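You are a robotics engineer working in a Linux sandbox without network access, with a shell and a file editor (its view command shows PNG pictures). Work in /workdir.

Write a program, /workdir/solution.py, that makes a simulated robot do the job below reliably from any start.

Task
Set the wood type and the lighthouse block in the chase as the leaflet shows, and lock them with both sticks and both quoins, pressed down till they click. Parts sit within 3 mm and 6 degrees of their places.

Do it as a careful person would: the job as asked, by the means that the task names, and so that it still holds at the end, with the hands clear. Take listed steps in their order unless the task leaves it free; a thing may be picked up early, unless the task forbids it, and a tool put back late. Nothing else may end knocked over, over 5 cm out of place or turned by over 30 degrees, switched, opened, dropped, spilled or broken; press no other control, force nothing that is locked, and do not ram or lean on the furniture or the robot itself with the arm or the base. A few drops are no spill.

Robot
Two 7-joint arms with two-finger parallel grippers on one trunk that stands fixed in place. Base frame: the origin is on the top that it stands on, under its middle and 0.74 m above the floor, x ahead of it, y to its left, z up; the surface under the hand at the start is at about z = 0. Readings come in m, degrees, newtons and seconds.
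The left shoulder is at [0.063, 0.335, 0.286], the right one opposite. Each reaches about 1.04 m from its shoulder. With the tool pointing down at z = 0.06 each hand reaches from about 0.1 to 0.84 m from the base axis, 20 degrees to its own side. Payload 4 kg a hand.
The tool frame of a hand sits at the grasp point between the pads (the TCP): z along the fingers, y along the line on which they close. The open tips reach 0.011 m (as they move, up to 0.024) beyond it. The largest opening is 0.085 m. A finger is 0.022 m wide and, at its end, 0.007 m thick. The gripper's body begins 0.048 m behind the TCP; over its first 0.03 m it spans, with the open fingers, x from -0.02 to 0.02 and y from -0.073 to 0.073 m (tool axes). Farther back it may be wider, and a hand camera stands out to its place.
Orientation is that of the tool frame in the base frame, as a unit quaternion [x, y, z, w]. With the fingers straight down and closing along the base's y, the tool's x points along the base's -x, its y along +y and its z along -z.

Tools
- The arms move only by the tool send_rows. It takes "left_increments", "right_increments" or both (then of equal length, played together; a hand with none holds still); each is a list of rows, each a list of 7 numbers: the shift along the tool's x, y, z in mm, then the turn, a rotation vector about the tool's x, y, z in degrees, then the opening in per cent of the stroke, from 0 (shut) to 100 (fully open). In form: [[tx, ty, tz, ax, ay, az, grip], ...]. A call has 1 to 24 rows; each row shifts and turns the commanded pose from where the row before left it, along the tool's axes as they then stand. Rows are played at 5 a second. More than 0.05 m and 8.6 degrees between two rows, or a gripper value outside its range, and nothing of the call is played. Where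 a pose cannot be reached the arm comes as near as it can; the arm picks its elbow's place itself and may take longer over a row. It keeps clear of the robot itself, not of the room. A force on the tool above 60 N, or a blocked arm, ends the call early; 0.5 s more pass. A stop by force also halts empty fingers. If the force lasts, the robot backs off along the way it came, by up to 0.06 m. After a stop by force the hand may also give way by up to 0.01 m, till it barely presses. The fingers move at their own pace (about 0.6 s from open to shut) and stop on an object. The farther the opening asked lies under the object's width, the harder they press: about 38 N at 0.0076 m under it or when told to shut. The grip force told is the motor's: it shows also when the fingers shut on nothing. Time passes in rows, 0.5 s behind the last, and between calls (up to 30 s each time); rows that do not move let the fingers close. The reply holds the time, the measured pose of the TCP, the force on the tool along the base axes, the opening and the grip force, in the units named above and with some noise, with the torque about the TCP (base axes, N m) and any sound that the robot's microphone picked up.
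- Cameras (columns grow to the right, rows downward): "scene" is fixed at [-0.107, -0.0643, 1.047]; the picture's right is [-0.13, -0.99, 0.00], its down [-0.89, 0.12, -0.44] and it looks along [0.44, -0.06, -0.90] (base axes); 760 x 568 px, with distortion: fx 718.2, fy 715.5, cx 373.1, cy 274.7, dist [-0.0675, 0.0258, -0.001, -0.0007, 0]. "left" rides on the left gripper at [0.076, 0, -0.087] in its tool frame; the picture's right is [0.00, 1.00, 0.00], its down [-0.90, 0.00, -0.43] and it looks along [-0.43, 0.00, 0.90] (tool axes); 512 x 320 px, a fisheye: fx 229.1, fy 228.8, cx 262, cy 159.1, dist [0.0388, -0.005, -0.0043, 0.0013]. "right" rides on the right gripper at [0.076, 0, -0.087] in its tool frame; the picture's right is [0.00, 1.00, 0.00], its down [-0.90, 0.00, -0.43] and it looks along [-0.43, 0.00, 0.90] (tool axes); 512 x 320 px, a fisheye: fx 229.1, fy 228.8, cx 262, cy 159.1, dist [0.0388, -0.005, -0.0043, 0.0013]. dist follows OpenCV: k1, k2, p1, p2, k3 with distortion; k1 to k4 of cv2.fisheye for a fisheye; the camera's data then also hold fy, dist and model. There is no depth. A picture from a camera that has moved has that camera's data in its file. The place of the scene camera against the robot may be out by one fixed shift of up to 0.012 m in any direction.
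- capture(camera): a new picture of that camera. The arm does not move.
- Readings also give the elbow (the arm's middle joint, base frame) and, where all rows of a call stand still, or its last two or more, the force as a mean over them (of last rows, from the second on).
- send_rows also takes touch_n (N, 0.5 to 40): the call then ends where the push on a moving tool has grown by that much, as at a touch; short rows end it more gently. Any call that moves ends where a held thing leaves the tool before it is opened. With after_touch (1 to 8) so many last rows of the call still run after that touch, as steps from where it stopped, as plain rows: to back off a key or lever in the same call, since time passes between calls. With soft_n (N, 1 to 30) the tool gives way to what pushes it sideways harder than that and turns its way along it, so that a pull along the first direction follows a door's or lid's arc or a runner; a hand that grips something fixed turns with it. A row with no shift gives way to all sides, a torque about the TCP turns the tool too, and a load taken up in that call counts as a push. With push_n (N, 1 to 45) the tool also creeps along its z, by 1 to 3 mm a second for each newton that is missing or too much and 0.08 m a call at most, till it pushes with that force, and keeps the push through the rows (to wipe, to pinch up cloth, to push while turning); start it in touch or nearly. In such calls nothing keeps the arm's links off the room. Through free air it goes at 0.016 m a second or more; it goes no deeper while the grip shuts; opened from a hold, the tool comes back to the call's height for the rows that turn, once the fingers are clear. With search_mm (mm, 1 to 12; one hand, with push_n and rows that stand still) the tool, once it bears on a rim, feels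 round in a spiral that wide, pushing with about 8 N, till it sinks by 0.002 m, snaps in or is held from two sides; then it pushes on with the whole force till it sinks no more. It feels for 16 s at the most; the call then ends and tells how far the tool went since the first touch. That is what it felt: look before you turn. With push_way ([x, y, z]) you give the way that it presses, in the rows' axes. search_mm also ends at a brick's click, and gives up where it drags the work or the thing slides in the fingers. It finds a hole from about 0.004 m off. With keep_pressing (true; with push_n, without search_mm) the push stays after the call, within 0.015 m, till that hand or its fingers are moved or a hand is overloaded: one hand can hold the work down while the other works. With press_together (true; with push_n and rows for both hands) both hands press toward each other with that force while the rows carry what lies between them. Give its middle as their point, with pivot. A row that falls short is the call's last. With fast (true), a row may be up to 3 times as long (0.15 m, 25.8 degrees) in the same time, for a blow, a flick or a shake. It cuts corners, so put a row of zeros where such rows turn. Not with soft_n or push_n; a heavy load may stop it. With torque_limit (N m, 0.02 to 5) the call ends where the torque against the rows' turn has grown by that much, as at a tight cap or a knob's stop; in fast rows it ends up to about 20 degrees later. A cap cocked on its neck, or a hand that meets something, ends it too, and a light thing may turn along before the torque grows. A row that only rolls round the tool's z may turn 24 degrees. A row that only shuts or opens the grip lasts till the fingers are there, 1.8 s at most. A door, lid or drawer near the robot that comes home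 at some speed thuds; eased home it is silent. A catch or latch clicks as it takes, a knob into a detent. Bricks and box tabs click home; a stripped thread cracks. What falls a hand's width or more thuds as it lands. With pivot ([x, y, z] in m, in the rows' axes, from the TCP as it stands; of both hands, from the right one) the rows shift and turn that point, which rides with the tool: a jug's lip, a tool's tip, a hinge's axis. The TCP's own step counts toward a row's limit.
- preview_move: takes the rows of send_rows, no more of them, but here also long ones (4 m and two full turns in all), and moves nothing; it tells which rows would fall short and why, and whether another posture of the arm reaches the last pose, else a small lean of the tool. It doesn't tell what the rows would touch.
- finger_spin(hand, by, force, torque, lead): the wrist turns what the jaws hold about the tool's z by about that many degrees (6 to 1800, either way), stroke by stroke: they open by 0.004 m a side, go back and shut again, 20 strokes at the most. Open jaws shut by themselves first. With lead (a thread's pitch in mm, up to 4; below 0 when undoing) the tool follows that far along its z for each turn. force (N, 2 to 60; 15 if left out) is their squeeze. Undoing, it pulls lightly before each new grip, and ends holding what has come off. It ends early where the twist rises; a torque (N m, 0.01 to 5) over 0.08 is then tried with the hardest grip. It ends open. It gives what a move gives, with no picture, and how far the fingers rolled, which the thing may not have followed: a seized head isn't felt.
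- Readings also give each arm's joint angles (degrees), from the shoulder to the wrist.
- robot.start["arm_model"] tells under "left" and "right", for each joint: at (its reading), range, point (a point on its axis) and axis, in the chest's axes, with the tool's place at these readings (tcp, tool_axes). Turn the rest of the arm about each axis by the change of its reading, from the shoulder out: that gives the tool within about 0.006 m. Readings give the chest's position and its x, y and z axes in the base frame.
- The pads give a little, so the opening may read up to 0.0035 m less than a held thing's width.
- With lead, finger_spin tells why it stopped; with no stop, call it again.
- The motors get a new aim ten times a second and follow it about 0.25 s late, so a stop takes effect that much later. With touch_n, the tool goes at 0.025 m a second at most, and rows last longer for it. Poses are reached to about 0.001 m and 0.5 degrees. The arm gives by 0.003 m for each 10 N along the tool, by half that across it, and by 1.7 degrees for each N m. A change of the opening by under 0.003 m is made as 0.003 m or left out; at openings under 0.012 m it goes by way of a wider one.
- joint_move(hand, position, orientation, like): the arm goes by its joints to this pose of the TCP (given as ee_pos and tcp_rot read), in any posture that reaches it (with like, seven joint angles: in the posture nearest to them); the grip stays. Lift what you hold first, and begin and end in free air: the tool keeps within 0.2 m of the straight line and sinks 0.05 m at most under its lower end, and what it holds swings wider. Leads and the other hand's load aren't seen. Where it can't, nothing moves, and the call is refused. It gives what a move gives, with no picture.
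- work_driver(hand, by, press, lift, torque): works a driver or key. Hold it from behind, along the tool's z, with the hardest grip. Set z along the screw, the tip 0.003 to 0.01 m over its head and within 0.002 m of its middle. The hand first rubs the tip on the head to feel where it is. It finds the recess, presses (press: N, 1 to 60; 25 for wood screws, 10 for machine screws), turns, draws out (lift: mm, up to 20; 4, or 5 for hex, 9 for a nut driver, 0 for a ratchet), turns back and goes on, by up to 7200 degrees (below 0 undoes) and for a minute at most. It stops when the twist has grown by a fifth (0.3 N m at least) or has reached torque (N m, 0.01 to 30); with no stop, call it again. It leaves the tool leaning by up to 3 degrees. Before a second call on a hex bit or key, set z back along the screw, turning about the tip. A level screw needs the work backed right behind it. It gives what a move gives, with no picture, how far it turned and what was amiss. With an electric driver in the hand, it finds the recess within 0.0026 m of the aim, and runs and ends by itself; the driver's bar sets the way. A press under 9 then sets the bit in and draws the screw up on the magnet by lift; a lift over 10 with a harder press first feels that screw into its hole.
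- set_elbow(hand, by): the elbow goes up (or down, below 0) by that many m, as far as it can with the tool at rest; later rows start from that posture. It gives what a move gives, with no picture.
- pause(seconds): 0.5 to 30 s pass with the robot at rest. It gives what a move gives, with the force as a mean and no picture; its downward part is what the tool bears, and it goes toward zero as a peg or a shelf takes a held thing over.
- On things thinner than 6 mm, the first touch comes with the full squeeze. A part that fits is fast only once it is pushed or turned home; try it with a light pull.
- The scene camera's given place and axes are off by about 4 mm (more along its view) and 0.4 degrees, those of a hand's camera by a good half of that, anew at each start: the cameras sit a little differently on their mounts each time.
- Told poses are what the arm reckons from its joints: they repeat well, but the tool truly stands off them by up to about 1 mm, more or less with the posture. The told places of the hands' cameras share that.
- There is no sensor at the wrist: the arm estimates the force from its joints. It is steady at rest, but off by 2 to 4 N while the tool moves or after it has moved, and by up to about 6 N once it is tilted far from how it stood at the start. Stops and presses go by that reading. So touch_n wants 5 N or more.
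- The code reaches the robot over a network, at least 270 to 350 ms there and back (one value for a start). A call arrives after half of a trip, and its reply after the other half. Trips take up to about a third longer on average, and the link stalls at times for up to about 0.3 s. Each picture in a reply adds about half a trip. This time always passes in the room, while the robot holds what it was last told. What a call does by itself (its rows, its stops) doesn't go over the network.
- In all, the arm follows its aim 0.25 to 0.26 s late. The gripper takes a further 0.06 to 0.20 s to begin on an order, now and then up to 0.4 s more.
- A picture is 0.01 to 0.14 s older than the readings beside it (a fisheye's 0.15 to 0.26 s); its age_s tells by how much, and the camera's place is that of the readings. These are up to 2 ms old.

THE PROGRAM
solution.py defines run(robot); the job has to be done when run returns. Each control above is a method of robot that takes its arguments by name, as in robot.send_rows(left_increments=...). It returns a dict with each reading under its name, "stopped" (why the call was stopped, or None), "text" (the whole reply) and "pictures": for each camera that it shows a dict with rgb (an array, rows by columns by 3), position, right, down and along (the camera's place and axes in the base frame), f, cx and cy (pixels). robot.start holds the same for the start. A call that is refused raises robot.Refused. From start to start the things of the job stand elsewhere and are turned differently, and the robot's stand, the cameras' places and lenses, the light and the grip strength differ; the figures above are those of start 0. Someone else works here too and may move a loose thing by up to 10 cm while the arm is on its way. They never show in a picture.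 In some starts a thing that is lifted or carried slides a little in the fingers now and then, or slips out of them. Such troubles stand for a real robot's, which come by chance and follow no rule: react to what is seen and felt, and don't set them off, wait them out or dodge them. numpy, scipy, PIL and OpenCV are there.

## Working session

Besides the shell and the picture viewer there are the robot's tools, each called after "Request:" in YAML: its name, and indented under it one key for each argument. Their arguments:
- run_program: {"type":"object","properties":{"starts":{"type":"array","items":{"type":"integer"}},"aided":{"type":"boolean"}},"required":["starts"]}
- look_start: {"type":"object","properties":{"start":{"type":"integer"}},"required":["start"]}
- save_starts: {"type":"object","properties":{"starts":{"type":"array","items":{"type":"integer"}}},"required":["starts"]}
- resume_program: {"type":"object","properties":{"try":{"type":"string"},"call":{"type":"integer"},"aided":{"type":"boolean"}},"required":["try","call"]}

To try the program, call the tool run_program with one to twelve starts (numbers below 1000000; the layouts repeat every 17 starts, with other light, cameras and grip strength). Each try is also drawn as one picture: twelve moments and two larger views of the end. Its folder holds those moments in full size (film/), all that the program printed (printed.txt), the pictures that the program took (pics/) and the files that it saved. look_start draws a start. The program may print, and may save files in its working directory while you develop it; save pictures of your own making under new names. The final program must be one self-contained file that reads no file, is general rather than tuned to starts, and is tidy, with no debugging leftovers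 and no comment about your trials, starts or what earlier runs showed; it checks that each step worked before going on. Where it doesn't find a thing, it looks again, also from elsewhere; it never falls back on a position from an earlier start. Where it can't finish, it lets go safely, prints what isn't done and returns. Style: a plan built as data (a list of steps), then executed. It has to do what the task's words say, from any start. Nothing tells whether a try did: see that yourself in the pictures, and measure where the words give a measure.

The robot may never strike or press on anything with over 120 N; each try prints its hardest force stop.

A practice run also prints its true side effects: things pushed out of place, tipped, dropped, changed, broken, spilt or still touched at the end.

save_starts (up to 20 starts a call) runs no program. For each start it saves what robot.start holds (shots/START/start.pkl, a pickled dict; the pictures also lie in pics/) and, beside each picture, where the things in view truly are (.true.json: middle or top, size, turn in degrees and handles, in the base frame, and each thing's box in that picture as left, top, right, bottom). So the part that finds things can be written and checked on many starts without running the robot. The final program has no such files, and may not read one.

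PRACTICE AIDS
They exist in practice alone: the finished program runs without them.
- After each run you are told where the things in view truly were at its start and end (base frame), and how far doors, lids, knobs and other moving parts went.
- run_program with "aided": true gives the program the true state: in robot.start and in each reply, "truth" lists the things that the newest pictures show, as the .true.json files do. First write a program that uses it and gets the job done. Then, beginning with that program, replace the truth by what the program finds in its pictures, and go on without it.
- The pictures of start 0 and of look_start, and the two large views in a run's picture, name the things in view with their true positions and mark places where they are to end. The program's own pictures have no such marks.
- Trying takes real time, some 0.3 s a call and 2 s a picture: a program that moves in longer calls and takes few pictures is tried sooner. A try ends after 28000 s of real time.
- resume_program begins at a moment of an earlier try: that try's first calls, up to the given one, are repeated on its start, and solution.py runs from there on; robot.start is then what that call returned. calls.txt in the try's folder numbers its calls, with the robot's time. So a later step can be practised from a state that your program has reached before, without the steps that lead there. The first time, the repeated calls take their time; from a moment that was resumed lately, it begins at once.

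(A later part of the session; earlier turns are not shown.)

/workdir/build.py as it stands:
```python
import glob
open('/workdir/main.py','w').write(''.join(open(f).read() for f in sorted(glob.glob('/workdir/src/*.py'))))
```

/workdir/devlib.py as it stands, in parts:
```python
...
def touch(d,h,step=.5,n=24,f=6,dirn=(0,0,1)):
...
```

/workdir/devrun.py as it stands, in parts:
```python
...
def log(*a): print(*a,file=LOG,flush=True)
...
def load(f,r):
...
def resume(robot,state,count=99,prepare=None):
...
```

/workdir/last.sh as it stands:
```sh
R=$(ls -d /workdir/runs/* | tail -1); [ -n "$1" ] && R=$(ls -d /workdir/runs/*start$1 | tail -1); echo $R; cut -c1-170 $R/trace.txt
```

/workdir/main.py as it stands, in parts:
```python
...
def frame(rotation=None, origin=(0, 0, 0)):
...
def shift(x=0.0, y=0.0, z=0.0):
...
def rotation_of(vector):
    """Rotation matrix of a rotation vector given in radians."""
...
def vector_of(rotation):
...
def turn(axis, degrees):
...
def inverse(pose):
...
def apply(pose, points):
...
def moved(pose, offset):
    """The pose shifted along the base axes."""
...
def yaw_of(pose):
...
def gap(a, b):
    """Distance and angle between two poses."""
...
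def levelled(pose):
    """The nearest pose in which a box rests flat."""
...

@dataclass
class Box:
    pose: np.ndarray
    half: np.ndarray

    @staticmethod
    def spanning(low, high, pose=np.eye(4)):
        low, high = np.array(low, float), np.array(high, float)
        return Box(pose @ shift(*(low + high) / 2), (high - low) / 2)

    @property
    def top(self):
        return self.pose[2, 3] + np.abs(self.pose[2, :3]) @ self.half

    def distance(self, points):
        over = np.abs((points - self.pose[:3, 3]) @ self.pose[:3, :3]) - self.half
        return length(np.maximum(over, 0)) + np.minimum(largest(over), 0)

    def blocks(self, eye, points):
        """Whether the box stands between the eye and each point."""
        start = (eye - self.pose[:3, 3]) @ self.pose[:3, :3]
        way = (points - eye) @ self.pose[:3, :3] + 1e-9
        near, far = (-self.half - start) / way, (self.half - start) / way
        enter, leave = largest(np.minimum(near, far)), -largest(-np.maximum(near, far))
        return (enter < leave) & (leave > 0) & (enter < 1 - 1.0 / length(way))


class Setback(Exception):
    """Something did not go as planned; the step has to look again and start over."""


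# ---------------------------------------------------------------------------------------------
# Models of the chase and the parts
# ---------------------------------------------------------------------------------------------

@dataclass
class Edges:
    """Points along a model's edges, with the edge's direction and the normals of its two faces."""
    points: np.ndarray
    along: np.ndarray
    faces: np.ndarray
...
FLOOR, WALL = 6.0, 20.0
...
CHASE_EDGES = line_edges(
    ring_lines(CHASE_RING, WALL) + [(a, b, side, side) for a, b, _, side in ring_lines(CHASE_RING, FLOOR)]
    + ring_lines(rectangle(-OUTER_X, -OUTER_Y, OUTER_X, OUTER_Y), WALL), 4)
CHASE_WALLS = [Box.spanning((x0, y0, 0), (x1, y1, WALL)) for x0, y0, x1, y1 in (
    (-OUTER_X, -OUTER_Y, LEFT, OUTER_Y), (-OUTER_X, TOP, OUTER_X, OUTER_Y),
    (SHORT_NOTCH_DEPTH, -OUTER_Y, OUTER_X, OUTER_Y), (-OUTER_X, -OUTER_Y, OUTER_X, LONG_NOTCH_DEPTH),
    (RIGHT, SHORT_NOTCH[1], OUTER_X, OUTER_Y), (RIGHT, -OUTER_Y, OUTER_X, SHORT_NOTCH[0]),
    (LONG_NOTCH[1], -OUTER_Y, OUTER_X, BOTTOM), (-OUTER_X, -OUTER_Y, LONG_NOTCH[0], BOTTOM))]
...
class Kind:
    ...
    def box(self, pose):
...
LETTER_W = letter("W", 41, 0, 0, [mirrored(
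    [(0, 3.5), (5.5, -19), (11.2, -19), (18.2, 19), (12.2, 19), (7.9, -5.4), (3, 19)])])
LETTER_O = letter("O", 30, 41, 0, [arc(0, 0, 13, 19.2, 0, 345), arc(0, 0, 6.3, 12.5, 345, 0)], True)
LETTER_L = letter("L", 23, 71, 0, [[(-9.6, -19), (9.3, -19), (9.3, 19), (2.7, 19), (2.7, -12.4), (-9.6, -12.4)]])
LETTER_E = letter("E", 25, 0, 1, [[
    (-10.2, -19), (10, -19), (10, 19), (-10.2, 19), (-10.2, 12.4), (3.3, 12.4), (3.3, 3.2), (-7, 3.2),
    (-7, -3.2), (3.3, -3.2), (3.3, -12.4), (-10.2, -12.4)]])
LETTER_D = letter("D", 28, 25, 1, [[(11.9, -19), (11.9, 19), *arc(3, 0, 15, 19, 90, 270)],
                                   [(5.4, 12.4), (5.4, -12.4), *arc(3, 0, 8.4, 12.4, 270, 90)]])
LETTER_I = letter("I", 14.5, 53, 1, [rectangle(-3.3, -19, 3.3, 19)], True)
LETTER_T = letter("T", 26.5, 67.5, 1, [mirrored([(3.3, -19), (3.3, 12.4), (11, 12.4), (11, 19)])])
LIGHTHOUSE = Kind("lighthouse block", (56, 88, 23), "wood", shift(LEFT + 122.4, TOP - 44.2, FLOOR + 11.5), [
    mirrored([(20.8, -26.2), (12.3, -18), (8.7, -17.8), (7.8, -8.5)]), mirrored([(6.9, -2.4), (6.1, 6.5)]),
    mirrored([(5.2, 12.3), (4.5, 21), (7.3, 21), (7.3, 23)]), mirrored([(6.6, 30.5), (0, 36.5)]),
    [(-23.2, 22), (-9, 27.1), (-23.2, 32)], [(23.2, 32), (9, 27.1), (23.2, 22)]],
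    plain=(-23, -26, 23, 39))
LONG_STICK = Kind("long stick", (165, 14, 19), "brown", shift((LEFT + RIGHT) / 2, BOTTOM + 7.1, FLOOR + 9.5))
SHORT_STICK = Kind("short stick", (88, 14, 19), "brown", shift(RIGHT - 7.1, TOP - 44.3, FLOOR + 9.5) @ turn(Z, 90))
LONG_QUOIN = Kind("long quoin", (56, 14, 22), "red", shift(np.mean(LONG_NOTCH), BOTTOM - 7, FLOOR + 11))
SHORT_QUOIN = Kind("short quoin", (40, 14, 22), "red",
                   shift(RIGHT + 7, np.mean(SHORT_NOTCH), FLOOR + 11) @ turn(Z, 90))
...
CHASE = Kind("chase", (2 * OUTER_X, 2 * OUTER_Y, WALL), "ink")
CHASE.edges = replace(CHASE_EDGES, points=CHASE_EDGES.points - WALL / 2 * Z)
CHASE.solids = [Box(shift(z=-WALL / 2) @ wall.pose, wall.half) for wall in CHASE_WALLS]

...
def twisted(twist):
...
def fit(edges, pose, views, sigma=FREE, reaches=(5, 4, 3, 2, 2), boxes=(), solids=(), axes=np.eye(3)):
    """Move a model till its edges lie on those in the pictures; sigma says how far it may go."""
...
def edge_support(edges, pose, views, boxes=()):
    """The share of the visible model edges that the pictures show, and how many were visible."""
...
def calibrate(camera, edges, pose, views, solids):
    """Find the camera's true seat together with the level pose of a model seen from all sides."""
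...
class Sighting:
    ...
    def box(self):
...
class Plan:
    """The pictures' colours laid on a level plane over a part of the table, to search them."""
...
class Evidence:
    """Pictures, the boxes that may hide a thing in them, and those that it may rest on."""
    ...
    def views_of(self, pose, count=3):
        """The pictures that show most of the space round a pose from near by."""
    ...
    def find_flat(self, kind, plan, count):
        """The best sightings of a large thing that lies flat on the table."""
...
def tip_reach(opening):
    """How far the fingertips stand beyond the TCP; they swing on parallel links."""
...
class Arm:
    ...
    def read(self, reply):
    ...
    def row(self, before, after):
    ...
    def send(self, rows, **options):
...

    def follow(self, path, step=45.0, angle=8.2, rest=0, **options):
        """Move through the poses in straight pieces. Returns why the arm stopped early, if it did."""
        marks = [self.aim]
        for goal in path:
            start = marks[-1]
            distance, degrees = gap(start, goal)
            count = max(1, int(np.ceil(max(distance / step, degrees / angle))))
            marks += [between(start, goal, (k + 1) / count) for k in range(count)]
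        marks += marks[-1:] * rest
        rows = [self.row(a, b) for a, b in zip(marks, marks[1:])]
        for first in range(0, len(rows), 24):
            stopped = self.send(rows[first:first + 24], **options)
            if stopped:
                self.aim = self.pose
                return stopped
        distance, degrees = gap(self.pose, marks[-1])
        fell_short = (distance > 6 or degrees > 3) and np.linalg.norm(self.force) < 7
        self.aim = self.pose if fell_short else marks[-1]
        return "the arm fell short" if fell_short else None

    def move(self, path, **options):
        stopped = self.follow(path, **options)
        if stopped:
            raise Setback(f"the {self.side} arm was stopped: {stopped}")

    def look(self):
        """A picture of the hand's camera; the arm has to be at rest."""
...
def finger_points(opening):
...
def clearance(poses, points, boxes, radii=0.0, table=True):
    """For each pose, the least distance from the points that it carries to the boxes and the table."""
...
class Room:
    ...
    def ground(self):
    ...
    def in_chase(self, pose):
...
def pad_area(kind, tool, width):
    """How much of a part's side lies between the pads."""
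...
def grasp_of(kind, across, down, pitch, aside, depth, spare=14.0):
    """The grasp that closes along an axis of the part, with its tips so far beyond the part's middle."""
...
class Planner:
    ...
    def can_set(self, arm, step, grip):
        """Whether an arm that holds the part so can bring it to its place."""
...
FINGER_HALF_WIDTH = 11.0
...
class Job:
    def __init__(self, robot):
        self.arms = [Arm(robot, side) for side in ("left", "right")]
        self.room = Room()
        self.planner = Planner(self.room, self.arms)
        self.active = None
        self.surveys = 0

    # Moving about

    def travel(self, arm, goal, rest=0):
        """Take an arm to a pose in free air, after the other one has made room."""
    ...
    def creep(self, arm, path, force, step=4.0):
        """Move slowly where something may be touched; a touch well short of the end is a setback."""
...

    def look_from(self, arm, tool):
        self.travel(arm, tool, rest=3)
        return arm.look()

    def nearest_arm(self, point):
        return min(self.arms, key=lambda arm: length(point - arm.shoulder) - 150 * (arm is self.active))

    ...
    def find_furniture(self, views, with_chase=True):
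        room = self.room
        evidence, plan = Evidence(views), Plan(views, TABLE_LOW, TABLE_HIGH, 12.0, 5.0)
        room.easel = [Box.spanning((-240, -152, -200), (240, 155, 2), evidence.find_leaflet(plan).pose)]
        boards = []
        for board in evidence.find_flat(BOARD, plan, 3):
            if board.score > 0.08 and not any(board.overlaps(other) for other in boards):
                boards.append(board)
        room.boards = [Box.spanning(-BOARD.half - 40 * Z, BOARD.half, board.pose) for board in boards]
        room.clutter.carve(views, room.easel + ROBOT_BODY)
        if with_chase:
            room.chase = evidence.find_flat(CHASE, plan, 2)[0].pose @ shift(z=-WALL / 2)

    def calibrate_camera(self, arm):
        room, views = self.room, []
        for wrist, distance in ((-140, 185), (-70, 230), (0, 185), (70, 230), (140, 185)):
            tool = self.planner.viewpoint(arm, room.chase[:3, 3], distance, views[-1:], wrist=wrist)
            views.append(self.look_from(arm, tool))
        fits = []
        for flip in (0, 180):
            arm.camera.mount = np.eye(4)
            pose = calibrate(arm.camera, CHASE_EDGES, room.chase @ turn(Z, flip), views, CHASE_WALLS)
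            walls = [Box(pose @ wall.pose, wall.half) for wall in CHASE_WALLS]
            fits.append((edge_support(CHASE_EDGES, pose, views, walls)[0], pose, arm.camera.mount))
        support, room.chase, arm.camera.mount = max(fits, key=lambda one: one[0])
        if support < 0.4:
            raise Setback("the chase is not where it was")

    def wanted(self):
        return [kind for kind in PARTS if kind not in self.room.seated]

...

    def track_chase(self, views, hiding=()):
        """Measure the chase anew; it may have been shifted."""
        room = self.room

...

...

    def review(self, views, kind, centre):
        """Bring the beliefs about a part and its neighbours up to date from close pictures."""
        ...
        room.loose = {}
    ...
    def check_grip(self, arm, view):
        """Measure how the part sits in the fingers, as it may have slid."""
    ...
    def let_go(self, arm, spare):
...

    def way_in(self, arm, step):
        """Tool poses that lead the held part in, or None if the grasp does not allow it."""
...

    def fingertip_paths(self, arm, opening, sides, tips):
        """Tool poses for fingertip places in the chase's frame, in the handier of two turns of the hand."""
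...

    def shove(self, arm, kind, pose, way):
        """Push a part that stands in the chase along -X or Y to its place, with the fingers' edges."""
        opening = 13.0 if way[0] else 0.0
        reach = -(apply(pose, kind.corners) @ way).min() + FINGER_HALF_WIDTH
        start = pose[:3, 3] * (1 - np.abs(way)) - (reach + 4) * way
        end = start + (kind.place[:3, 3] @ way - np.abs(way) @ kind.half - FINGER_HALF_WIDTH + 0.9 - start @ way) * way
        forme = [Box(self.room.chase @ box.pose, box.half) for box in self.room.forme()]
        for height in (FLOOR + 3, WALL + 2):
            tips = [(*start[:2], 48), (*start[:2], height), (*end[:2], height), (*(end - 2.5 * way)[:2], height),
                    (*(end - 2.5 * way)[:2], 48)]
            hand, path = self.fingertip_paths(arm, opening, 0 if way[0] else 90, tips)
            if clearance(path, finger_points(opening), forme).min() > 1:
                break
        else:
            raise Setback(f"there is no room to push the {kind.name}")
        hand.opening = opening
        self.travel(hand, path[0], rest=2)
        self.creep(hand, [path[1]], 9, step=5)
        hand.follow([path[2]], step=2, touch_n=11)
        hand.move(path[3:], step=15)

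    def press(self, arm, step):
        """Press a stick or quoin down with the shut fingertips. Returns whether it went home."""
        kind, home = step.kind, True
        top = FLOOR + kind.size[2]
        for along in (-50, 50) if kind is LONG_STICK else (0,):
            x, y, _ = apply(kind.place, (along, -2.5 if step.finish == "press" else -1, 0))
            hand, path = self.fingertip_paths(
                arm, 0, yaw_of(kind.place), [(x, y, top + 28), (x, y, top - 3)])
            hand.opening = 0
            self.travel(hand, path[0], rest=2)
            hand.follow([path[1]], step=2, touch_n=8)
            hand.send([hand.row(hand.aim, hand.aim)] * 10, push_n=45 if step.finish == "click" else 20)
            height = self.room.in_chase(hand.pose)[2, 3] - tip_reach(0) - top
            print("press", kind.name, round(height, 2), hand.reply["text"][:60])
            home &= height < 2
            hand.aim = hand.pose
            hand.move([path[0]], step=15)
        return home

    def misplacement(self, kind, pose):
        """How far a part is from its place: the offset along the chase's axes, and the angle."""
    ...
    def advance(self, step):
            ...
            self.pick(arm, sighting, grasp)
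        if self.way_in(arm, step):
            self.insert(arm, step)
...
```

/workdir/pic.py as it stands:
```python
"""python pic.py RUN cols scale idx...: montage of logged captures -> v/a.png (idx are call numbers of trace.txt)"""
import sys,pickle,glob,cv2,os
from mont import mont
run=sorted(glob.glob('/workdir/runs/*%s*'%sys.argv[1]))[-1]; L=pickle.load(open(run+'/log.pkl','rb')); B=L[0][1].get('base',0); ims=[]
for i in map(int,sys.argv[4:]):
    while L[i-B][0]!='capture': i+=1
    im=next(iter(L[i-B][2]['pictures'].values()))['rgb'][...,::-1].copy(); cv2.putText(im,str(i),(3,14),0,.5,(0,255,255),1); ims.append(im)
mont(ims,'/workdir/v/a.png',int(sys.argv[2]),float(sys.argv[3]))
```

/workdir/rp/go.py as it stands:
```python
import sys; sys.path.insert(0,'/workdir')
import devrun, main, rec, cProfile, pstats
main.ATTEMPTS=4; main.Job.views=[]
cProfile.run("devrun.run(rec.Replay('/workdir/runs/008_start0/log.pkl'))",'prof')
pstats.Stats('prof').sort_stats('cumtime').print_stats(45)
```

```bash
cd /workdir && python - <<'E'
import re
def sub(f,a,b):
    s=open(f).read(); assert a in s,(f,a[:50]); open(f,'w').write(s.replace(a,b,1))
def between(f,a,b,new):
    s=open(f).read(); i=s.index(a); j=s.index(b,i) if b else len(s); open(f,'w').write(s[:i]+new+s[j:])
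open('ed.py','w').write('''def sub(f,a,b):
    f='/workdir/src/'+f+'.py'; s=open(f).read(); assert a in s,(f,a[:50]); open(f,'w').write(s.replace(a,b,1))
def span(f,a,b,new):
    f='/workdir/src/'+f+'.py'; s=open(f).read(); i=s.index(a); j=s.index(b,i+1) if b else len(s); open(f,'w').write(s[:i]+new+s[j:])
''')
from ed import *
span('d_arm','    def follow(','    def move(','''    def follow(self, path, step=45.0, angle=8.2, rest=0, **options):
        """Move through the poses in straight pieces, in rows of one length or of one for each piece.

        Returns why the arm stopped early, if it did. A rest in free air shows where it truly aims.
        """
        marks = [self.aim]
        for goal, stride in zip(path, np.broadcast_to(step, len(path))):
            start = marks[-1]
            distance, degrees = gap(start, goal)
            count = max(1, int(np.ceil(max(distance / stride, degrees / angle))))
            marks += [between(start, goal, (k + 1) / count) for k in range(count)]
        marks += marks[-1:] * rest
        rows = [self.row(a, b) for a, b in zip(marks, marks[1:])]
        for first in range(0, len(rows), 24):
            stopped = self.send(rows[first:first + 24], **options)
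            if stopped:
                self.aim = self.pose
                return stopped
        distance, degrees = gap(self.pose, marks[-1])
        fell_short = distance > 15 or degrees > 5
        self.aim = self.pose if fell_short or rest else marks[-1]
        return "the arm fell short" if fell_short else None

''')
span('g_steps','@dataclass\nclass Step',None,'''@dataclass
class Move:
    """A pose on a part's way in: an offset from its place in its own axes, and a tilt about the foot
    of its left end. With "feel", the part goes on in that direction till it touches."""
    offset: tuple
    tilt: float = 0.0
    feel: np.ndarray = None


@dataclass
class Step:
    """How one part goes in.

    The fingers close along the part's axis "across", with their tips one of "depths" under its top.
    "finish" is what the fingertips do once they have let go.
    """
    kind: Kind
    across: np.ndarray
    depths: tuple
    way_in: list
    finish: str

    def grasps(self):
        reach = self.kind.half[:2] @ (1 - self.across[:2])
        return [replace(grasp_of(self.kind, side * self.across, -Z, 0, aside * reach, depth - self.kind.half[2], spare),
                        cost=0.5 * rank + (spare < 10) + 2 * abs(aside))
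                for side in (1, -1) for rank, depth in enumerate(self.depths) for spare in (14, 7)
                for aside in ((0, -0.5, 0.5) if reach > 40 and self.finish != "push" else (0,))]

    def entry(self):
        """The poses of the part on its way in, in the chase's frame."""
        foot = shift(-self.kind.half[0], 0, -self.kind.half[2])
        return [self.kind.place @ shift(*move.offset) @ foot @ turn(Y, -move.tilt) @ inverse(foot)
                for move in self.way_in]


def type_step(kind, depths, aside, slack):
    """Type is stood a finger's room to the right of its place, lined up, and then pushed home."""
    return Step(kind, X, depths, [
        Move((aside, -3.5, 27)), Move((aside, -3.5, 0), feel=-Z), Move((aside, -3.5, 1)),
        Move((aside, 0, 1), feel=Y), Move((aside, -slack, 0.8))], "push")


def lock_step(kind, depth, last_height, finish):
    """A stick or quoin is rested on the rim, led up to its neighbour, dipped in at one end and levelled."""
    rim, tilt = WALL - FLOOR, np.degrees(7 / kind.size[0])
    return Step(kind, Y, (depth,), [
        Move((3.5, -5.5, 27)), Move((3.5, -5.5, rim), feel=-Z), Move((3.5, -5.5, rim + 1.5)),
        Move((3.5, 0, rim + 1.5), feel=Y), Move((3.5, 0.3, rim + 1.5)), Move((3.5, 0.3, rim - 3.5), tilt),
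        Move((0, 0.3, rim - 3.5), tilt, feel=-X), Move((-0.7, 0.3, rim - 3.5), tilt), Move((-0.7, 0.3, rim - 3.5)),
        Move((0, 0, last_height))], finish)


PLAN = [
    *(type_step(kind, (18, 14, 11), 16.5, 0) for kind in (LETTER_W, LETTER_O, LETTER_L)),
    *(type_step(kind, (18, 14, 11), 16.5, 1.3) for kind in (LETTER_E, LETTER_D, LETTER_I, LETTER_T)),
    type_step(LIGHTHOUSE, (7,), 12.5, 0.5),
    lock_step(LONG_STICK, 5, 10.5, "press"),
    lock_step(SHORT_STICK, 5, 10.5, "press"),
    lock_step(LONG_QUOIN, 8, 8, "click"),
    lock_step(SHORT_QUOIN, 8, 8, "click"),
]
''')
span('h_job','    def look_from(','    def nearest_arm','''    def feel(self, arm, goal, way, force=7.0):
        """Go to a pose and a little farther along a way, till a touch. Returns how far beyond it that was."""
        def beyond():
            return (arm.pose[:3, 3] - goal[:3, 3]) @ way

        near, far = moved(goal, -3 * way), moved(goal, 4 * way)
        for _ in range(3):
            before = beyond()
            path, steps = ([near, far], (4.0, 0.8)) if before < -4 else ([far], 0.8)
            if not arm.follow(path, step=steps, angle=1.5, touch_n=force):
                raise Setback(f"the {arm.side} hand did not meet what it felt for")
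            if beyond() > -0.8 or beyond() - before < 0.8:
                break
        print("  felt", np.round(way, 1), round(beyond(), 1))
        if beyond() < -3.5:
            raise Setback(f"something is in the way of the {arm.side} hand")
        return beyond()

    def look_from(self, arm, tool):
        self.travel(arm, tool, rest=3)
        return arm.look()

''')
sub('h_job','''            room.chase = evidence.find_flat(CHASE, plan, 2)[0].pose @ shift(z=-WALL / 2)
''','''            room.chase = self.find_chase(views, plan)[1]
''')
span('h_job','        fits = []\n        for flip in (0, 180)','    def wanted','''        _, guess = max((self.measure_chase(views, room.chase @ variant) for variant in CHASE_LOOKALIKES),
                       key=lambda one: one[0])
        arm.camera.mount = np.eye(4)
        room.chase = calibrate(arm.camera, CHASE_EDGES, guess, views, CHASE_WALLS)
        if self.measure_chase(views, room.chase)[0] < 0.6:
            raise Setback("the chase is not where it was")

''')
span('h_job','    def track_chase','    def review','''    def measure_chase(self, views, guess, hiding=()):
        """The chase fitted from a guess: how well the pictures agree with it, and its pose."""
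        def contents(pose):
            return [Box(pose @ box.pose, box.half) for box in self.room.forme()[len(CHASE_WALLS):]]

        pose = fit(CHASE_EDGES, moved(guess, (0, 0, -guess[2, 3])), views, (6, 6, 0.1, 0.02, 0.02, 10),
                   (7, 5, 3, 2, 2), [*hiding, *contents(guess)], CHASE_WALLS)
        walls = [Box(pose @ wall.pose, wall.half) for wall in CHASE_WALLS]
        support, count = edge_support(CHASE_EDGES, pose, views, [*hiding, *contents(pose), *walls])
        return support * count / (count + 10), pose

    def find_chase(self, views, plan, hiding=()):
        evidence = Evidence(views, hiding)
        guesses = [one.pose @ shift(z=-WALL / 2) for one in evidence.find_flat(CHASE, plan, 3)[:2]]
        return max((self.measure_chase(evidence.views_of(guess, 4), guess @ variant, hiding)
                    for guess in guesses for variant in CHASE_LOOKALIKES), key=lambda one: one[0])

    def track_chase(self, views, hiding=()):
        """Measure the chase anew; it may have been shifted."""
        centre = self.room.chase[:2, 3]
        support, pose = self.measure_chase(views, self.room.chase, hiding)
        if support < 0.55:
            found = self.find_chase(views, Plan(views, centre - 260, centre + 260, 12.0, 5.0, hiding), hiding)
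            support, pose = found if found[0] > support + 0.05 else (support, pose)
        self.chase_support = support
        if support < 0.36:
            raise Setback("the chase cannot be made out")
        self.room.chase = pose

''')
sub('b_parts','''CHASE.solids =''','''CHASE_LOOKALIKES = [shift(x, y) @ turn(Z, yaw) for x in (-12, 0, 12) for y in (-12, 0, 12) for yaw in (0, 180)]
CHASE.solids =''')
sub('h_job','        self.surveys = 0\n','        self.surveys = 0\n        self.views = []\n')
span('h_job','    def way_in(','    def fingertip_paths','''    def tool_for(self, step, grip, pose):
        """The tool pose for a pose of the held part in the chase, raised a little if the fingers need it."""
        forme = [Box(self.room.chase @ box.pose, box.half) for box in self.room.forme()] + self.room.ground()
        tool, fingers = self.room.chase @ pose @ inverse(grip), finger_points(step.across @ step.kind.size + 1)
        raised = [moved(tool, (0, 0, lift)) for lift in np.arange(0, 2.6, 0.5)]
        return next((tool for tool, room in zip(raised, clearance(raised, fingers, forme)) if room > 0.6), None)

    def can_insert(self, arm, step):
        """Whether the held part can go straight in; its grip is then restated the right way round."""
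        kind, held = arm.held
        for grip in (held @ flip for flip in kind.symmetries):
            if (grip[2, 2] < -0.985 and abs(grip[1, :3] @ step.across) > 0.99
                    and pad_area(kind, inverse(grip), step.across @ kind.size) >= 40
                    and self.planner.can_set(arm, step, grip)
                    and all(self.tool_for(step, grip, pose) is not None for pose in step.entry())):
                arm.held = kind, grip
                return True
        return False

    def insert(self, arm, step):
        kind, poses = step.kind, step.entry()
        hover = moved(self.tool_for(step, arm.held[1], poses[0]), (0, 0, 22))
        view = self.look_from(arm, hover)
        self.track_chase([view], [self.check_grip(arm, view)])
        if not self.can_insert(arm, step) or gap(self.tool_for(step, arm.held[1], poses[0]), hover)[0] > 32:
            raise Setback(f"the {kind.name} or the chase has shifted")
        arm.move([self.tool_for(step, arm.held[1], poses[0])], step=12, rest=1)
        path = []
        for move, pose in zip(step.way_in[1:], poses[1:]):
            grip = arm.held[1]
            tool = self.tool_for(step, grip, pose)
            if tool is None:
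                raise Setback(f"the {kind.name} sits too deep in the fingers")
            if move.feel is None:
                path.append(tool)
                continue
            if path:
                self.creep(arm, path, 18, step=1.5)
            path, way = [], (self.room.chase @ kind.place)[:3, :3] @ move.feel
            error = self.feel(arm, self.room.chase @ pose @ inverse(grip), way)
            arm.held = kind, moved(grip, -error * way @ arm.pose[:3, :3])
        self.creep(arm, path, 18, step=1.5)
        self.let_go(arm, 4 if step.finish == "push" else 6)
        arm.move([moved(arm.aim, (0, 0, 20)), moved(arm.aim, (0, 0, 45))], step=(5, 13))

''')
span('h_job','    def shove(','    def misplacement','''    def shove(self, arm, kind, pose, way):
        """Push a part that stands in the chase along -X or Y to its place, with the fingers' edges."""
        opening = 13.0 if way[0] else 0.0
        line = pose[:3, 3] * (1 - np.abs(way) - Z)
        start = line + ((apply(pose, kind.corners) @ way).min() - FINGER_HALF_WIDTH - 4) * way
        end = line + ((apply(kind.place, kind.corners) @ way).min() - FINGER_HALF_WIDTH) * way
        forme = [Box(self.room.chase @ box.pose, box.half) for box in self.room.forme()]
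        for height in (FLOOR + 3, WALL + 2):
            tips = [start + 48 * Z, start + height * Z, end + height * Z,
                    end - 4 * way + height * Z, end - 6 * way + 48 * Z]
            hand, path = self.fingertip_paths(arm, opening, 0 if way[0] else 90, tips)
            if clearance(path, finger_points(opening), forme).min() > 1:
                break
        else:
            raise Setback(f"there is no room to push the {kind.name}")
        hand.opening = opening
        self.travel(hand, path[0], rest=2)
        self.creep(hand, [path[1]], 9, step=5)
        self.feel(hand, path[2], self.room.chase[:3, :3] @ way)
        hand.move([path[3], path[3], path[4]], step=(2, 2, 13))

    def press(self, arm, step):
        """Press a stick or quoin down with the shut fingertips. Returns whether it went home."""
        kind, home = step.kind, True
        top = FLOOR + kind.size[2]
        for along in (-50, 50) if kind is LONG_STICK else (0,):
            x, y, _ = apply(kind.place, (along, -2.5 if step.finish == "press" else -1, 0))
            hand, path = self.fingertip_paths(
                arm, 0, yaw_of(kind.place), [(x, y, top + 28), (x, y, top - 3)])
            hand.opening = 0
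            self.travel(hand, path[0], rest=2)
            hand.follow([path[1]], step=2, touch_n=8)
            print("  touch", round(self.room.in_chase(hand.pose)[2, 3] - tip_reach(0) - top, 2), hand.reply["text"].split("chest axes")[1][80:])
            hand.send([hand.row(hand.aim, hand.aim)] * 10, push_n=45 if step.finish == "click" else 20)
            height = self.room.in_chase(hand.pose)[2, 3] - tip_reach(0) - top
            print("  press", kind.name, round(height, 2), [k for k in hand.reply if not k.startswith(("left", "right"))])
            home &= height < 2
            hand.aim = moved(hand.pose, (0, 0, -max(0, hand.force[2]) / 3.3))
            hand.move([path[0]], step=15, rest=2)
        return home

''')
sub('h_job','        if self.way_in(arm, step):','        if self.can_insert(arm, step):')
E
python build.py; cat > solution.py <<'E'
import sys; sys.path.insert(0,'/workdir')
import devrun, main, numpy as np
from main import *
def prep(job):
    job.views=[]
    for a,t,r in zip(job.arms,([.85,.47,-2.47],[1.52,.6,-3.58]),([-.15,.08,.06],[-.16,-.04,-.02])): a.camera.mount=twisted(np.r_[t,r])
def run(robot):
    main.ATTEMPTS=3
    devrun.resume(robot,'/workdir/rp/state_404.pkl',prepare=prep)
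E
sed -n '400,408p' runs/008_start0/calls.txt; python lg.py rp 402 406 x | cut -c1-80; python - <<'E'
import pickle
L=pickle.load(open('/workdir/rp/log.pkl','rb')); print([(i,L[i][0],L[i][2].get('t')) for i in range(402,407)])
E
```

```text
400 1002.0 s send_rows
401 1004.7 s send_rows
402 1006.1 s send_rows
403 1008.3 s send_rows
404 1008.6 s capture
405 1013.8 s send_rows
406 1014.1 s capture
407 1017.1 s send_rows
408 1017.4 s capture
402 r 3 tip [ 337.9 -193.7   47.5]  y75 zx [0.0 0.2] w12.5 F [ 1.4 -0.4 -0.5]  
403 r 7 tip [ 342.7 -190.4   65.0]  y80 zx [0.1 0.1] w12.5 F [ 1.6 -0.9 -1.2]  
404 capture
405 r 21 tip [ 268.2 -483.2  123.6]  y-40 zx [0.2 0.2] w12.5 F [ 0.6  1.4 -1.2] 
406 capture
[(402, 'send_rows', 1006.1), (403, 'send_rows', 1008.3), (404, 'capture', None), (405, 'send_rows', 1013.8), (406, 'capture', None)]
```

Request:
resume_program:
  try: "008_start0"
  call: 404
  aided: true

```text
start 0: the program ran to its end; ended at 1101 s after 41 calls; force stops 0; side effects: none; picture: runs/009_start0/film.png
truly, at the start (base frame, m): iron chase middle [0.345, -0.117, 0.01], turned -105.0 degrees; letter w block middle [0.284, 0.27, 0.021], turned -59.0 degrees; letter o block middle [0.388, 0.138, 0.021], turned -91.0 degrees; letter l block middle [0.443, 0.176, 0.021], turned 26.0 degrees; letter e block middle [0.471, 0.269, 0.012], turned 67.0 degrees; letter d block middle [0.35, 0.288, 0.021], turned 153.0 degrees; letter i block middle [0.206, 0.164, 0.021], turned -169.0 degrees; letter t block middle [0.258, 0.127, 0.021], turned -75.0 degrees; lighthouse block middle [0.4, -0.338, 0.021], turned 90.0 degrees; short stick middle [0.417, -0.507, 0.019], turned 118.0 degrees; long stick middle [0.286, -0.496, 0.019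], turned -38.0 degrees; short quoin middle [0.43, -0.416, 0.016], turned -101.0 degrees; long quoin middle [0.297, -0.321, 0.016], turned -104.0 degrees; forme leaflet middle [0.588, -0.147, 0.133], turned -89.0 degrees; furniture board middle [0.34, -0.4, 0.005], turned -90.0 degrees; type board middle [0.322, 0.185, 0.005], turned -85.0 degrees
truly, at the end (base frame, m): iron chase middle [0.345, -0.117, 0.01], turned -105.0 degrees; letter w block middle [0.397, -0.06, 0.018], turned -105.0 degrees; letter o block middle [0.388, -0.095, 0.018], turned 75.0 degrees; letter l block middle [0.381, -0.121, 0.018], turned -105.0 degrees; letter e block middle [0.356, -0.041, 0.018], turned -105.0 degrees; letter d block middle [0.348, -0.066, 0.018], turned -105.0 degrees; letter i block middle [0.342, -0.087, 0.018], turned 75.0 degrees; letter t block middle [0.339, -0.107, 0.018], turned -105.0 degrees; lighthouse block middle [0.349, -0.153, 0.018], turned -105.0 degrees; short stick middle [0.417, -0.507, 0.019], turned 118.0 degrees; long stick middle [0.294, 0.162, 0.019], turned 75.0 degrees; short quoin middle [0.43, -0.416, 0.016], turned -101.0 degrees; long quoin middle [0.297, -0.321, 0.016], turned -104.0 degrees; blue t-shirt middle [0.331, 0.438, 0.032], its own corners (two of the hem, then the upper outer ends) [[0.335, 0.359, 0.001], [0.327, 0.431, 0.001], [0.429, 0.487, 0.001], [0.254, 0.383, 0.001]], the middle of its top edge [0.353, 0.522, 0.005], 21% lying open; furniture board middle [0.34, -0.4, 0.005], turned -90.0 degrees; yellow cloth middle [0.327, -0.725, 0.021], its own corners [[0.269, -0.7, 0.001], [0.299, -0.81, 0.001], [0.358, -0.815, 0.001], [0.422, -0.613, 0.002]], 27% lying open
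long stick: the long stick or the chase has shifted
long stick: the left hand did not meet what it felt for
calls 42 t 891 cpu 3
```

```bash
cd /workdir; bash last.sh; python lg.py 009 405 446
```

```text
/workdir/runs/009_start0
404-406 inspect ls 0.63 [ 286. -497.   18.] lean 0 turns 0
406-411 pick right w 14.1/14.0 tz -1.00
   grip 0.61 [ 1.2 -0.1  4.6] [-0.1  7.2 -0.1]
   chase 0.86 [0.6 0.5] yaw -0.05
411-414 insert SETBACK
long stick: the long stick or the chase has shifted
   grip 0.57 [-0.  -0.1  1.8] [-0.1 -0.3 -0.1]
416-422 put_down 
422-427 inspect ls 0.61 [290. 159.  18.] lean 0 turns 0
427-432 pick left w 14.1/14.0 tz -1.00
   grip 0.58 [-0.7  0.1  0.6] [0.1 1.7 0.2]
   chase 0.73 [-1.4 -1.1] yaw 0.11
  felt [ 0.  0. -1.] 1.1
432-438 insert SETBACK
long stick: the left hand did not meet what it felt for
404-440 do ls False t=878
440-444 set_aside 
405 r 21 tip [372.7  20.7 123.8]  y65 zx [-0.2  0.1] w12.5 F [-1.5  0.2 -1.2]  
406 capture
407 r 7 tip [381.4  41.6  78.5]  y66 zx [ 0.3 -0.0] w27.5 F [-0.7  0.6 -0.1]  
408 capture
409 r 12 tip [381.4  41.9  24.2]  y66 zx [-0.1 -0.0] w27.5 F [-0.8  1.9 -1.1] touch=10 
410 r 1 tip [381.4  42.0  23.4]  y67 zx [-0.2  0.0] w14.1 F [ 0.2  2.1 -0.8]  
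411 r 4 tip [381.3  41.9  69.1] part [387.0  79.6  48.8] y67 zx [-0.2  0.0] w14.1 F [-1.0  1.3 -1.3]  
412 r 24 tip [ -2.6 -44.9  70.8] part [ 4.0 -6.6 50.5] y-179 zx [-0.0 -0.4] w14.1 F [-1.2  1.8 -1.6]  
413 r 1 tip [ -2.5 -44.8  70.9] part [ 4.1 -6.6 50.6] y-179 zx [-0.0 -0.4] w14.1 F [-1.1  1.9 -1.7]  
414 capture
415 r 3 tip [ -3.1 -45.3  70.8] part [ 2.4 -7.1 45.9] y-179 zx [-0.0 -0.4] w14.1 F [-1.2  2.0 -1.7]  
416 r 1 tip [ -3.1 -45.1  80.6] part [ 2.3 -7.0 55.7] y-179 zx [-0.0 -0.4] w14.1 F [-0.6  1.7 -0.9]  
417 r 12 tip [-255.9 -125.3   72.2] part [-249.3  -87.2   47.3] y165 zx [ 7.1 -1.9] w14.1 F [-0.6  1.2 -1.0]  
418 capture
419 r 9 tip [-255.6 -124.9   33.5] part [-248.8  -87.1    6.8] y165 zx [ 6.6 -2.0] w14.1 F [-1.2  1.3 -0.9] touch=12 
420 r 4 tip [-256.6 -124.9   31.9] part [-249.9  -87.0    5.1] y165 zx [ 6.1 -1.9] w14.1 F [-0.5  0.7  2.2] touch=12 
421 r 1 tip [-255.6 -124.5   30.0]  y165 zx [ 6.3 -2.1] w24.8 F [-1.2  0.8  0.3]  
422 r 5 tip [-262.2 -123.3   85.5]  y165 zx [ 6.3 -2.1] w24.8 F [-0.7  1.2 -0.1]  
423 r 24 tip [231.5 126.3 256.5]  y-172 zx [-0.4 -1.7] w24.8 F [-1.7  1.5 -1.0]  
424 r 5 tip [354.0  37.8 274.9]  y-165 zx [-0.2 -0.2] w24.8 F [-0.6  2.9 -2.2]  
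425 l 0 tip [-553.9 -206.3  276.4]  y15 zx [ 0.1 -0.1] w12.8 F [-0.8  0.6  0.8] hand=left 
426 l 13 tip [-325.6 -107.5  100.6]  y-15 zx [27.5 -7.4] w12.8 F [-0.2  0.1  0.7]  
427 capture
428 l 14 tip [-252.7 -125.7   79.3]  y-14 zx [ 0.4 -0.1] w28.0 F [-0.4  0.9  0.2]  
429 capture
430 l 12 tip [-254.5 -125.3   23.5]  y-14 zx [-0.5  0.3] w28.0 F [-0.5  0.7  1.4] touch=10 
431 l 1 tip [-254.4 -125.4   22.8]  y-14 zx [-0.5  0.3] w14.1 F [-0.4  0.9  1.3]  
432 l 4 tip [-254.2 -125.8   68.0] part [-247.2  -87.7   48.2] y-14 zx [-0.5  0.3] w14.1 F [-0.3  0.8 -0.1]  
433 l 14 tip [ -4.3 -44.5  67.2] part [ 2.7 -6.2 47.4] y-1 zx [-0.8  0.5] w14.1 F [0.2 1.4 1.3]  
434 capture
435 l 3 tip [ -2.6 -44.2  47.2] part [ 3.6 -6.1 26.7] y0 zx [-2.1  0.3] w14.1 F [-0.7  0.5 -0.6]  
436 l 12 tip [ -2.5 -43.1  33.4] part [ 3.7 -4.9 12.9] y0 zx [-2.0 -0.2] w14.1 F [-1.0 -0.6  1.1] touch=7.0 stopped in row 12
437 l 2 tip [ -2.8 -43.9  34.9] part [ 3.3 -5.7 15.5] y-0 zx [-2.9  0.2] w14.1 F [ 0.4  0.8 -0.1] touch=18 
438 l 10 tip [ -2.4 -36.7  35.0] part [ 3.7  1.4 15.6] y-0 zx [-2.9 -0.4] w14.1 F [ 0.1 -5.6  1.3] touch=7.0 
439 l 3 tip [ -2.4 -36.7  35.0] part [ 3.7  1.5 15.6] y-0 zx [-2.9 -0.2] w14.1 F [ 0.5 -5.0  0.1]  
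440 l 4 tip [ -3.1 -34.1  70.4] part [ 3.0  4.1 51.0] y-0 zx [-2.9  0.2] w14.1 F [-0.3  0.5  0.7]  
441 l 14 tip [-255.4 -121.5   73.0] part [-249.3  -83.3   53.6] y-0 zx [-2.9  0.2] w14.1 F [ 0.1 -0.3  0.2]  
442 l 24 tip [-256.4 -120.9   23.3] part [-250.2  -82.7    3.9] y-0 zx [-2.5  0.2] w14.1 F [0.2 0.4 1.8] touch=7 stopped in row 20
443 l 1 tip [-256.2 -120.9   23.6]  y-0 zx [-2.5  0.2] w25.9 F [ 0.1  0.5 -0.1]  
444 l 5 tip [-253.7 -121.2   79.7]  y-0 zx [-2.5  0.3] w25.9 F [-0.1  0.7 -0.0]  
445 l 15 tip [-551.5 -205.0  277.6]  y15 zx [-0.3 -0.3] w25.9 F [-0.1  0.4  1.8]  
```

```bash
cd /workdir && cat > t5.py <<'E'
import pickle,sys
from main import *
np.set_printoptions(precision=2,suppress=True,linewidth=170,floatmode='fixed')
L=pickle.load(open('/workdir/runs/008_start0/log.pkl','rb'))
def rp(r,h): return frame(Rotation.from_quat(r[h+'_tcp_rot']).as_matrix(),np.array(r[h+'_ee_pos'])*1000)
h='left'; cmd=rp(L[0][2],h)
for i,(n,k,r) in enumerate(L[:int(sys.argv[2])]):
    if n=='joint_move' and k['hand']==h:
        cmd=frame(Rotation.from_quat(k['orientation']).as_matrix(),np.array(k['position'])*1000); print(i,'joint',rp(r,h)[:3,3]-cmd[:3,3],np.degrees(vector_of(rp(r,h)[:3,:3]@cmd[:3,:3].T)))
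    if h+'_increments' in k:
        rows=k[h+'_increments']
        for w in rows: cmd=cmd@frame(rotation_of(np.radians(w[3:6])),w[:3])
        m=rp(r,h)
        if i>=int(sys.argv[1]): print(i,len(rows),'rest' if not np.any(np.abs(rows[-1][:6])>1e-6) else '    ',m[:3,3],'e',m[:3,3]-cmd[:3,3],np.degrees(vector_of(m[:3,:3]@cmd[:3,:3].T)),np.array(r[h+'_wrist_force']),r['stopped'] and 'STOP' or '')
        if r['stopped']: cmd=m
E
python t5.py 90 160
```

```text
2 joint [-0.50  0.20  0.10] [-0.24 -0.08  0.16]
96 joint [ 0.20 -0.10 -0.30] [-0.08 -0.24 -0.08]
97 17 rest [396.80 191.70  86.10] e [-0.11  0.19  0.21] [-0.14  0.03  0.15] [-0.10  0.50  0.20] 
99 23 rest [388.20 139.00  92.10] e [0.59 0.31 0.18] [-0.19 -0.13 -0.08] [1.30 0.40 0.90] 
101 12      [387.30 139.00  36.40] e [-0.07  0.36 -0.52] [-0.08 -0.01 -0.27] [0.00 0.50 0.90] 
102 1 rest [387.40 138.90  36.80] e [ 0.03  0.26 -0.12] [-0.19 -0.13 -0.27] [0.10 0.70 0.70] 
103 4      [387.20 139.30  82.30] e [-0.36  0.72  0.38] [-0.19 -0.13 -0.27] [0.40 0.50 0.30] 
104 24      [405.40  10.60  80.90] e [-0.53 -0.33 -1.02] [0.14 0.03 0.12] [ 0.10 -0.10  0.80] 
105 24 rest [ 379.40 -109.60   81.70] e [-0.61  0.61 -0.14] [-0.02  0.11  0.32] [0.80 1.20 0.00] 
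106 1 rest [ 379.50 -109.70   81.80] e [-0.51  0.51 -0.04] [-0.02  0.11  0.32] [0.90 1.30 0.10] 
108 2      [ 379.10 -110.30   60.60] e [-0.62  0.08 -0.31] [-0.29  0.02  0.11] [1.60 0.20 1.10] 
109 7      [ 379.40 -110.40   34.10] e [-0.20 -0.06 -0.61] [-0.27  0.14  0.11] [0.50 0.90 1.30] 
110 3      [ 383.20 -110.80   34.30] e [-0.36  0.61 -0.39] [-0.27  0.14  0.11] [0.30 0.20 1.60] 
111 1 rest [ 383.40 -110.80   34.50] e [-0.16  0.61 -0.19] [-0.27  0.14  0.11] [ 0.40 -0.70  0.40] 
112 7      [ 383.30 -110.70   80.20] e [-0.45  0.77  0.51] [-0.29  0.02  0.11] [ 0.20  0.70 -0.10] 
113 16 rest [ 374.60 -137.80   71.50] e [-0.09  1.04  0.33] [-0.06 -0.08  0.13] [0.80 0.50 0.00] 
114 8      [ 373.80 -138.00   32.10] e [-0.72  0.78 -0.07] [-0.06 -0.08  0.13] [1.50 0.30 1.40] 
115 11      [ 379.30 -119.40   32.70] e [-0.60 -0.58  0.52] [-0.13  0.01 -0.03] [-0.10 -2.00 -0.20] 
116 4      [ 378.70 -120.40   71.40] e [-0.71  0.89  0.22] [-0.06 -0.08  0.13] [0.30 0.10 0.40] 
117 7 rest [393.50 -58.20  89.70] e [-0.07  0.78  0.23] [-0.13  0.17  0.02] [0.90 0.10 1.30] 
119 13 rest [423.80 208.10  96.90] e [-0.85  1.00 -0.66] [ 0.09  0.05 -0.08] [0.60 0.60 0.80] 
121 7 rest [441.80 177.50  91.80] e [-0.61  0.83 -0.42] [ 0.10  0.05 -0.12] [ 0.10 -0.30 -0.20] 
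123 12      [441.70 177.60  36.10] e [-0.46  1.01 -1.12] [0.16 0.15 0.08] [0.70 1.00 0.40] 
124 1 rest [441.70 177.50  36.40] e [-0.46  0.91 -0.82] [0.10 0.05 0.08] [0.40 0.60 1.50] 
125 4      [442.40 177.80  81.90] e [ 0.05  1.27 -0.32] [0.10 0.05 0.08] [1.20 0.70 0.00] 
126 24      [ 381.80 -122.60   81.60] e [-0.44  1.29  0.15] [-0.30  0.08  0.18] [ 0.20 -0.60  0.40] 
127 5 rest [ 373.50 -134.60   81.90] e [-0.66  1.79  0.50] [0.16 0.04 0.31] [ 0.60 -1.20  0.90] 
129 2      [ 373.40 -134.80   61.10] e [ 0.04  1.32 -0.31] [ 0.16  0.17 -0.11] [-0.60 -1.00  0.30] 
130 7      [ 372.90 -134.80   35.90] e [-0.34  1.28  0.69] [ 0.16  0.17 -0.11] [ 0.00 -0.60  1.30] 
131 3      [ 377.50 -135.60   35.90] e [0.29 1.53 0.71] [ 0.04  0.18 -0.11] [1.90 1.00 0.00] 
132 1 rest [ 377.30 -135.60   35.70] e [0.09 1.53 0.51] [ 0.16  0.17 -0.11] [ 0.50 -0.20  0.00] 
133 7      [ 377.70 -136.10   81.00] e [0.30 1.10 0.81] [ 0.03  0.07 -0.11] [ 0.60 -0.80  1.10] 
134 16 rest [ 369.30 -159.20   71.80] e [-0.12  0.83  0.65] [ 0.03 -0.01 -0.20] [1.30 0.40 0.70] 
135 8      [ 369.50 -159.00   32.30] e [0.24 0.97 0.15] [ 0.05  0.15 -0.20] [ 1.00 -0.50  0.60] 
136 10      [ 374.10 -141.50   33.00] e [-0.15 -0.27  0.84] [-0.04  0.08 -0.29] [ 0.40 -2.20 -1.30] 
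137 4      [ 374.20 -142.30   71.70] e [0.43 1.41 0.54] [ 0.03 -0.01 -0.20] [ 0.10 -0.20  0.60] 
138 7 rest [386.30 -83.60  90.00] e [-0.27  1.05  0.56] [ 0.03  0.15 -0.22] [ 1.10 -0.20  1.70] 
140 7 rest [386.10 -84.60  94.00] e [-0.29  1.19 -0.10] [ 0.03  0.15 -0.22] [-0.10  0.30  0.20] 
142 24      [ 372.60 -120.10   98.30] e [0.41 0.45 0.14] [0.04 0.31 0.17] [0.90 0.40 0.80] 
143 19 rest [ 368.40 -143.80  101.00] e [0.61 0.60 0.22] [-0.19  0.21 -0.22] [1.10 0.40 0.70] 
145 9 rest [ 367.90 -160.20   71.70] e [1.05 0.60 0.42] [-0.18  0.26  0.01] [ 0.50  0.70 -0.70] 
146 8      [ 367.10 -159.80   32.40] e [0.41 0.94 0.12] [-0.16  0.42  0.01] [ 0.90 -1.10  2.10] 
147 11      [ 372.10 -141.20   33.00] e [ 0.06 -0.47  0.71] [-0.32  0.44  0.01] [ 0.20 -2.90 -0.30] 
148 4      [ 372.70 -142.20   71.40] e [1.14 1.00 0.11] [-0.18  0.26  0.01] [ 0.80 -0.70  0.00] 
149 7 rest [ 374.20 -155.20   89.90] e [0.81 1.08 0.38] [-0.20  0.26 -0.22] [ 1.10 -0.50  0.10] 
151 7 rest [ 374.30 -153.60   93.90] e [ 0.69  1.55 -0.28] [-0.20  0.26 -0.22] [-0.40 -0.10 -0.30] 
153 6 rest [ 371.40 -144.20   71.30] e [0.87 0.88 0.01] [-0.18  0.26 -0.12] [-0.60  0.40  0.10] 
154 8      [ 371.40 -144.00   31.80] e [ 1.03  1.02 -0.49] [-0.18  0.26 -0.12] [0.60 0.10 1.30] 
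155 3      [ 371.30 -140.70   32.10] e [-0.39 -0.65 -0.19] [-0.34  0.28 -0.28] [ 1.00 -3.10  0.10] 
156 4      [ 371.80 -142.00   71.40] e [0.59 0.52 0.11] [-0.18  0.26 -0.12] [ 1.00  0.70 -0.80] 
157 7 rest [ 374.30 -154.70   89.30] e [ 0.59  1.07 -0.22] [-0.27  0.34 -0.06] [ 0.60  0.30 -0.50] 
159 18 rest [459.60 260.20  94.40] e [ 0.79  1.20 -1.57] [-0.23  0.13  0.18] [0.80 0.20 0.60] 
```

```bash
cd /workdir
python pic.py 009 3 1.0 414 418 434; python - <<'E'
import pickle
L=pickle.load(open('/workdir/runs/009_start0/log.pkl','rb'))
for i in (408,410,411,412,414,415,418,420,421,434,436,438,440):
    r=L[i-404][2]; print(i,'%.1f'%r['real'],r.get('right_finger_force'),[(q['centre'],q['yaw'],q['tilt'],q['foot_top_z']) for q in r.get('truth') or [] if q['name']=='long stick'])
print([(l[0][0],len(l[1].get('left_increments',l[1].get('right_increments',[]))),round(l[2]['real'],1)) for l in L[1:]])
E
```

```text
408 0.6 None [([0.286, -0.496, 0.019], -38.0, 0, [0.009, 0.028])]
410 0.9 38.0 [([0.286, -0.496, 0.019], -38.0, 1, [0.009, 0.028])]
411 1.6 37.7 [([0.286, -0.496, 0.064], -38.0, 1, [0.055, 0.074])]
412 5.5 38.0 [([0.302, -0.104, 0.066], 76.0, 1, [0.056, 0.076])]
414 0.9 None [([0.302, -0.104, 0.066], 76.0, 1, [0.056, 0.076])]
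415 1.5 37.7 [([0.302, -0.104, 0.066], 76.0, 1, [0.056, 0.076])]
418 0.8 None [([0.29, 0.16, 0.068], 60.0, 7, [0.048, 0.088])]
420 1.7 37.7 [([0.29, 0.161, 0.028], 60.0, 6, [0.009, 0.046])]
421 1.1 0.1 [([0.29, 0.159, 0.019], 61.0, 0, [0.009, 0.028])]
434 0.8 None [([0.303, -0.103, 0.063], 74.0, 1, [0.053, 0.073])]
436 4.5 0.2 [([0.303, -0.103, 0.03], 75.0, 0, [0.02, 0.039])]
438 5.9 0.0 [([0.309, -0.105, 0.031], 75.0, 1, [0.02, 0.042])]
440 2.6 0.0 [([0.312, -0.105, 0.066], 75.0, 1, [0.056, 0.077])]
[('s', 21, 3.3), ('c', 0, 0.7), ('s', 7, 1.8), ('c', 0, 0.6), ('s', 12, 2.2), ('s', 1, 0.9), ('s', 4, 1.6), ('s', 24, 5.5), ('s', 1, 1.0), ('c', 0, 0.9), ('s', 3, 1.5), ('s', 1, 1.0), ('s', 12, 3.5), ('c', 0, 0.8), ('s', 9, 2.9), ('s', 4, 1.7), ('s', 1, 1.1), ('s', 5, 1.1), ('s', 24, 3.6), ('s', 5, 1.1), ('j', 0, 1.6), ('s', 13, 2.2), ('c', 0, 0.8), ('s', 14, 2.9), ('c', 0, 0.9), ('s', 12, 2.2), ('s', 1, 1.3), ('s', 4, 1.9), ('s', 14, 3.8), ('c', 0, 0.8), ('s', 3, 1.6), ('s', 12, 4.5), ('s', 2, 1.7), ('s', 10, 5.9), ('s', 3, 2.7), ('s', 4, 2.6), ('s', 14, 3.7), ('s', 24, 4.8), ('s', 1, 1.2), ('s', 5, 1.2), ('s', 15, 2.4)]
```

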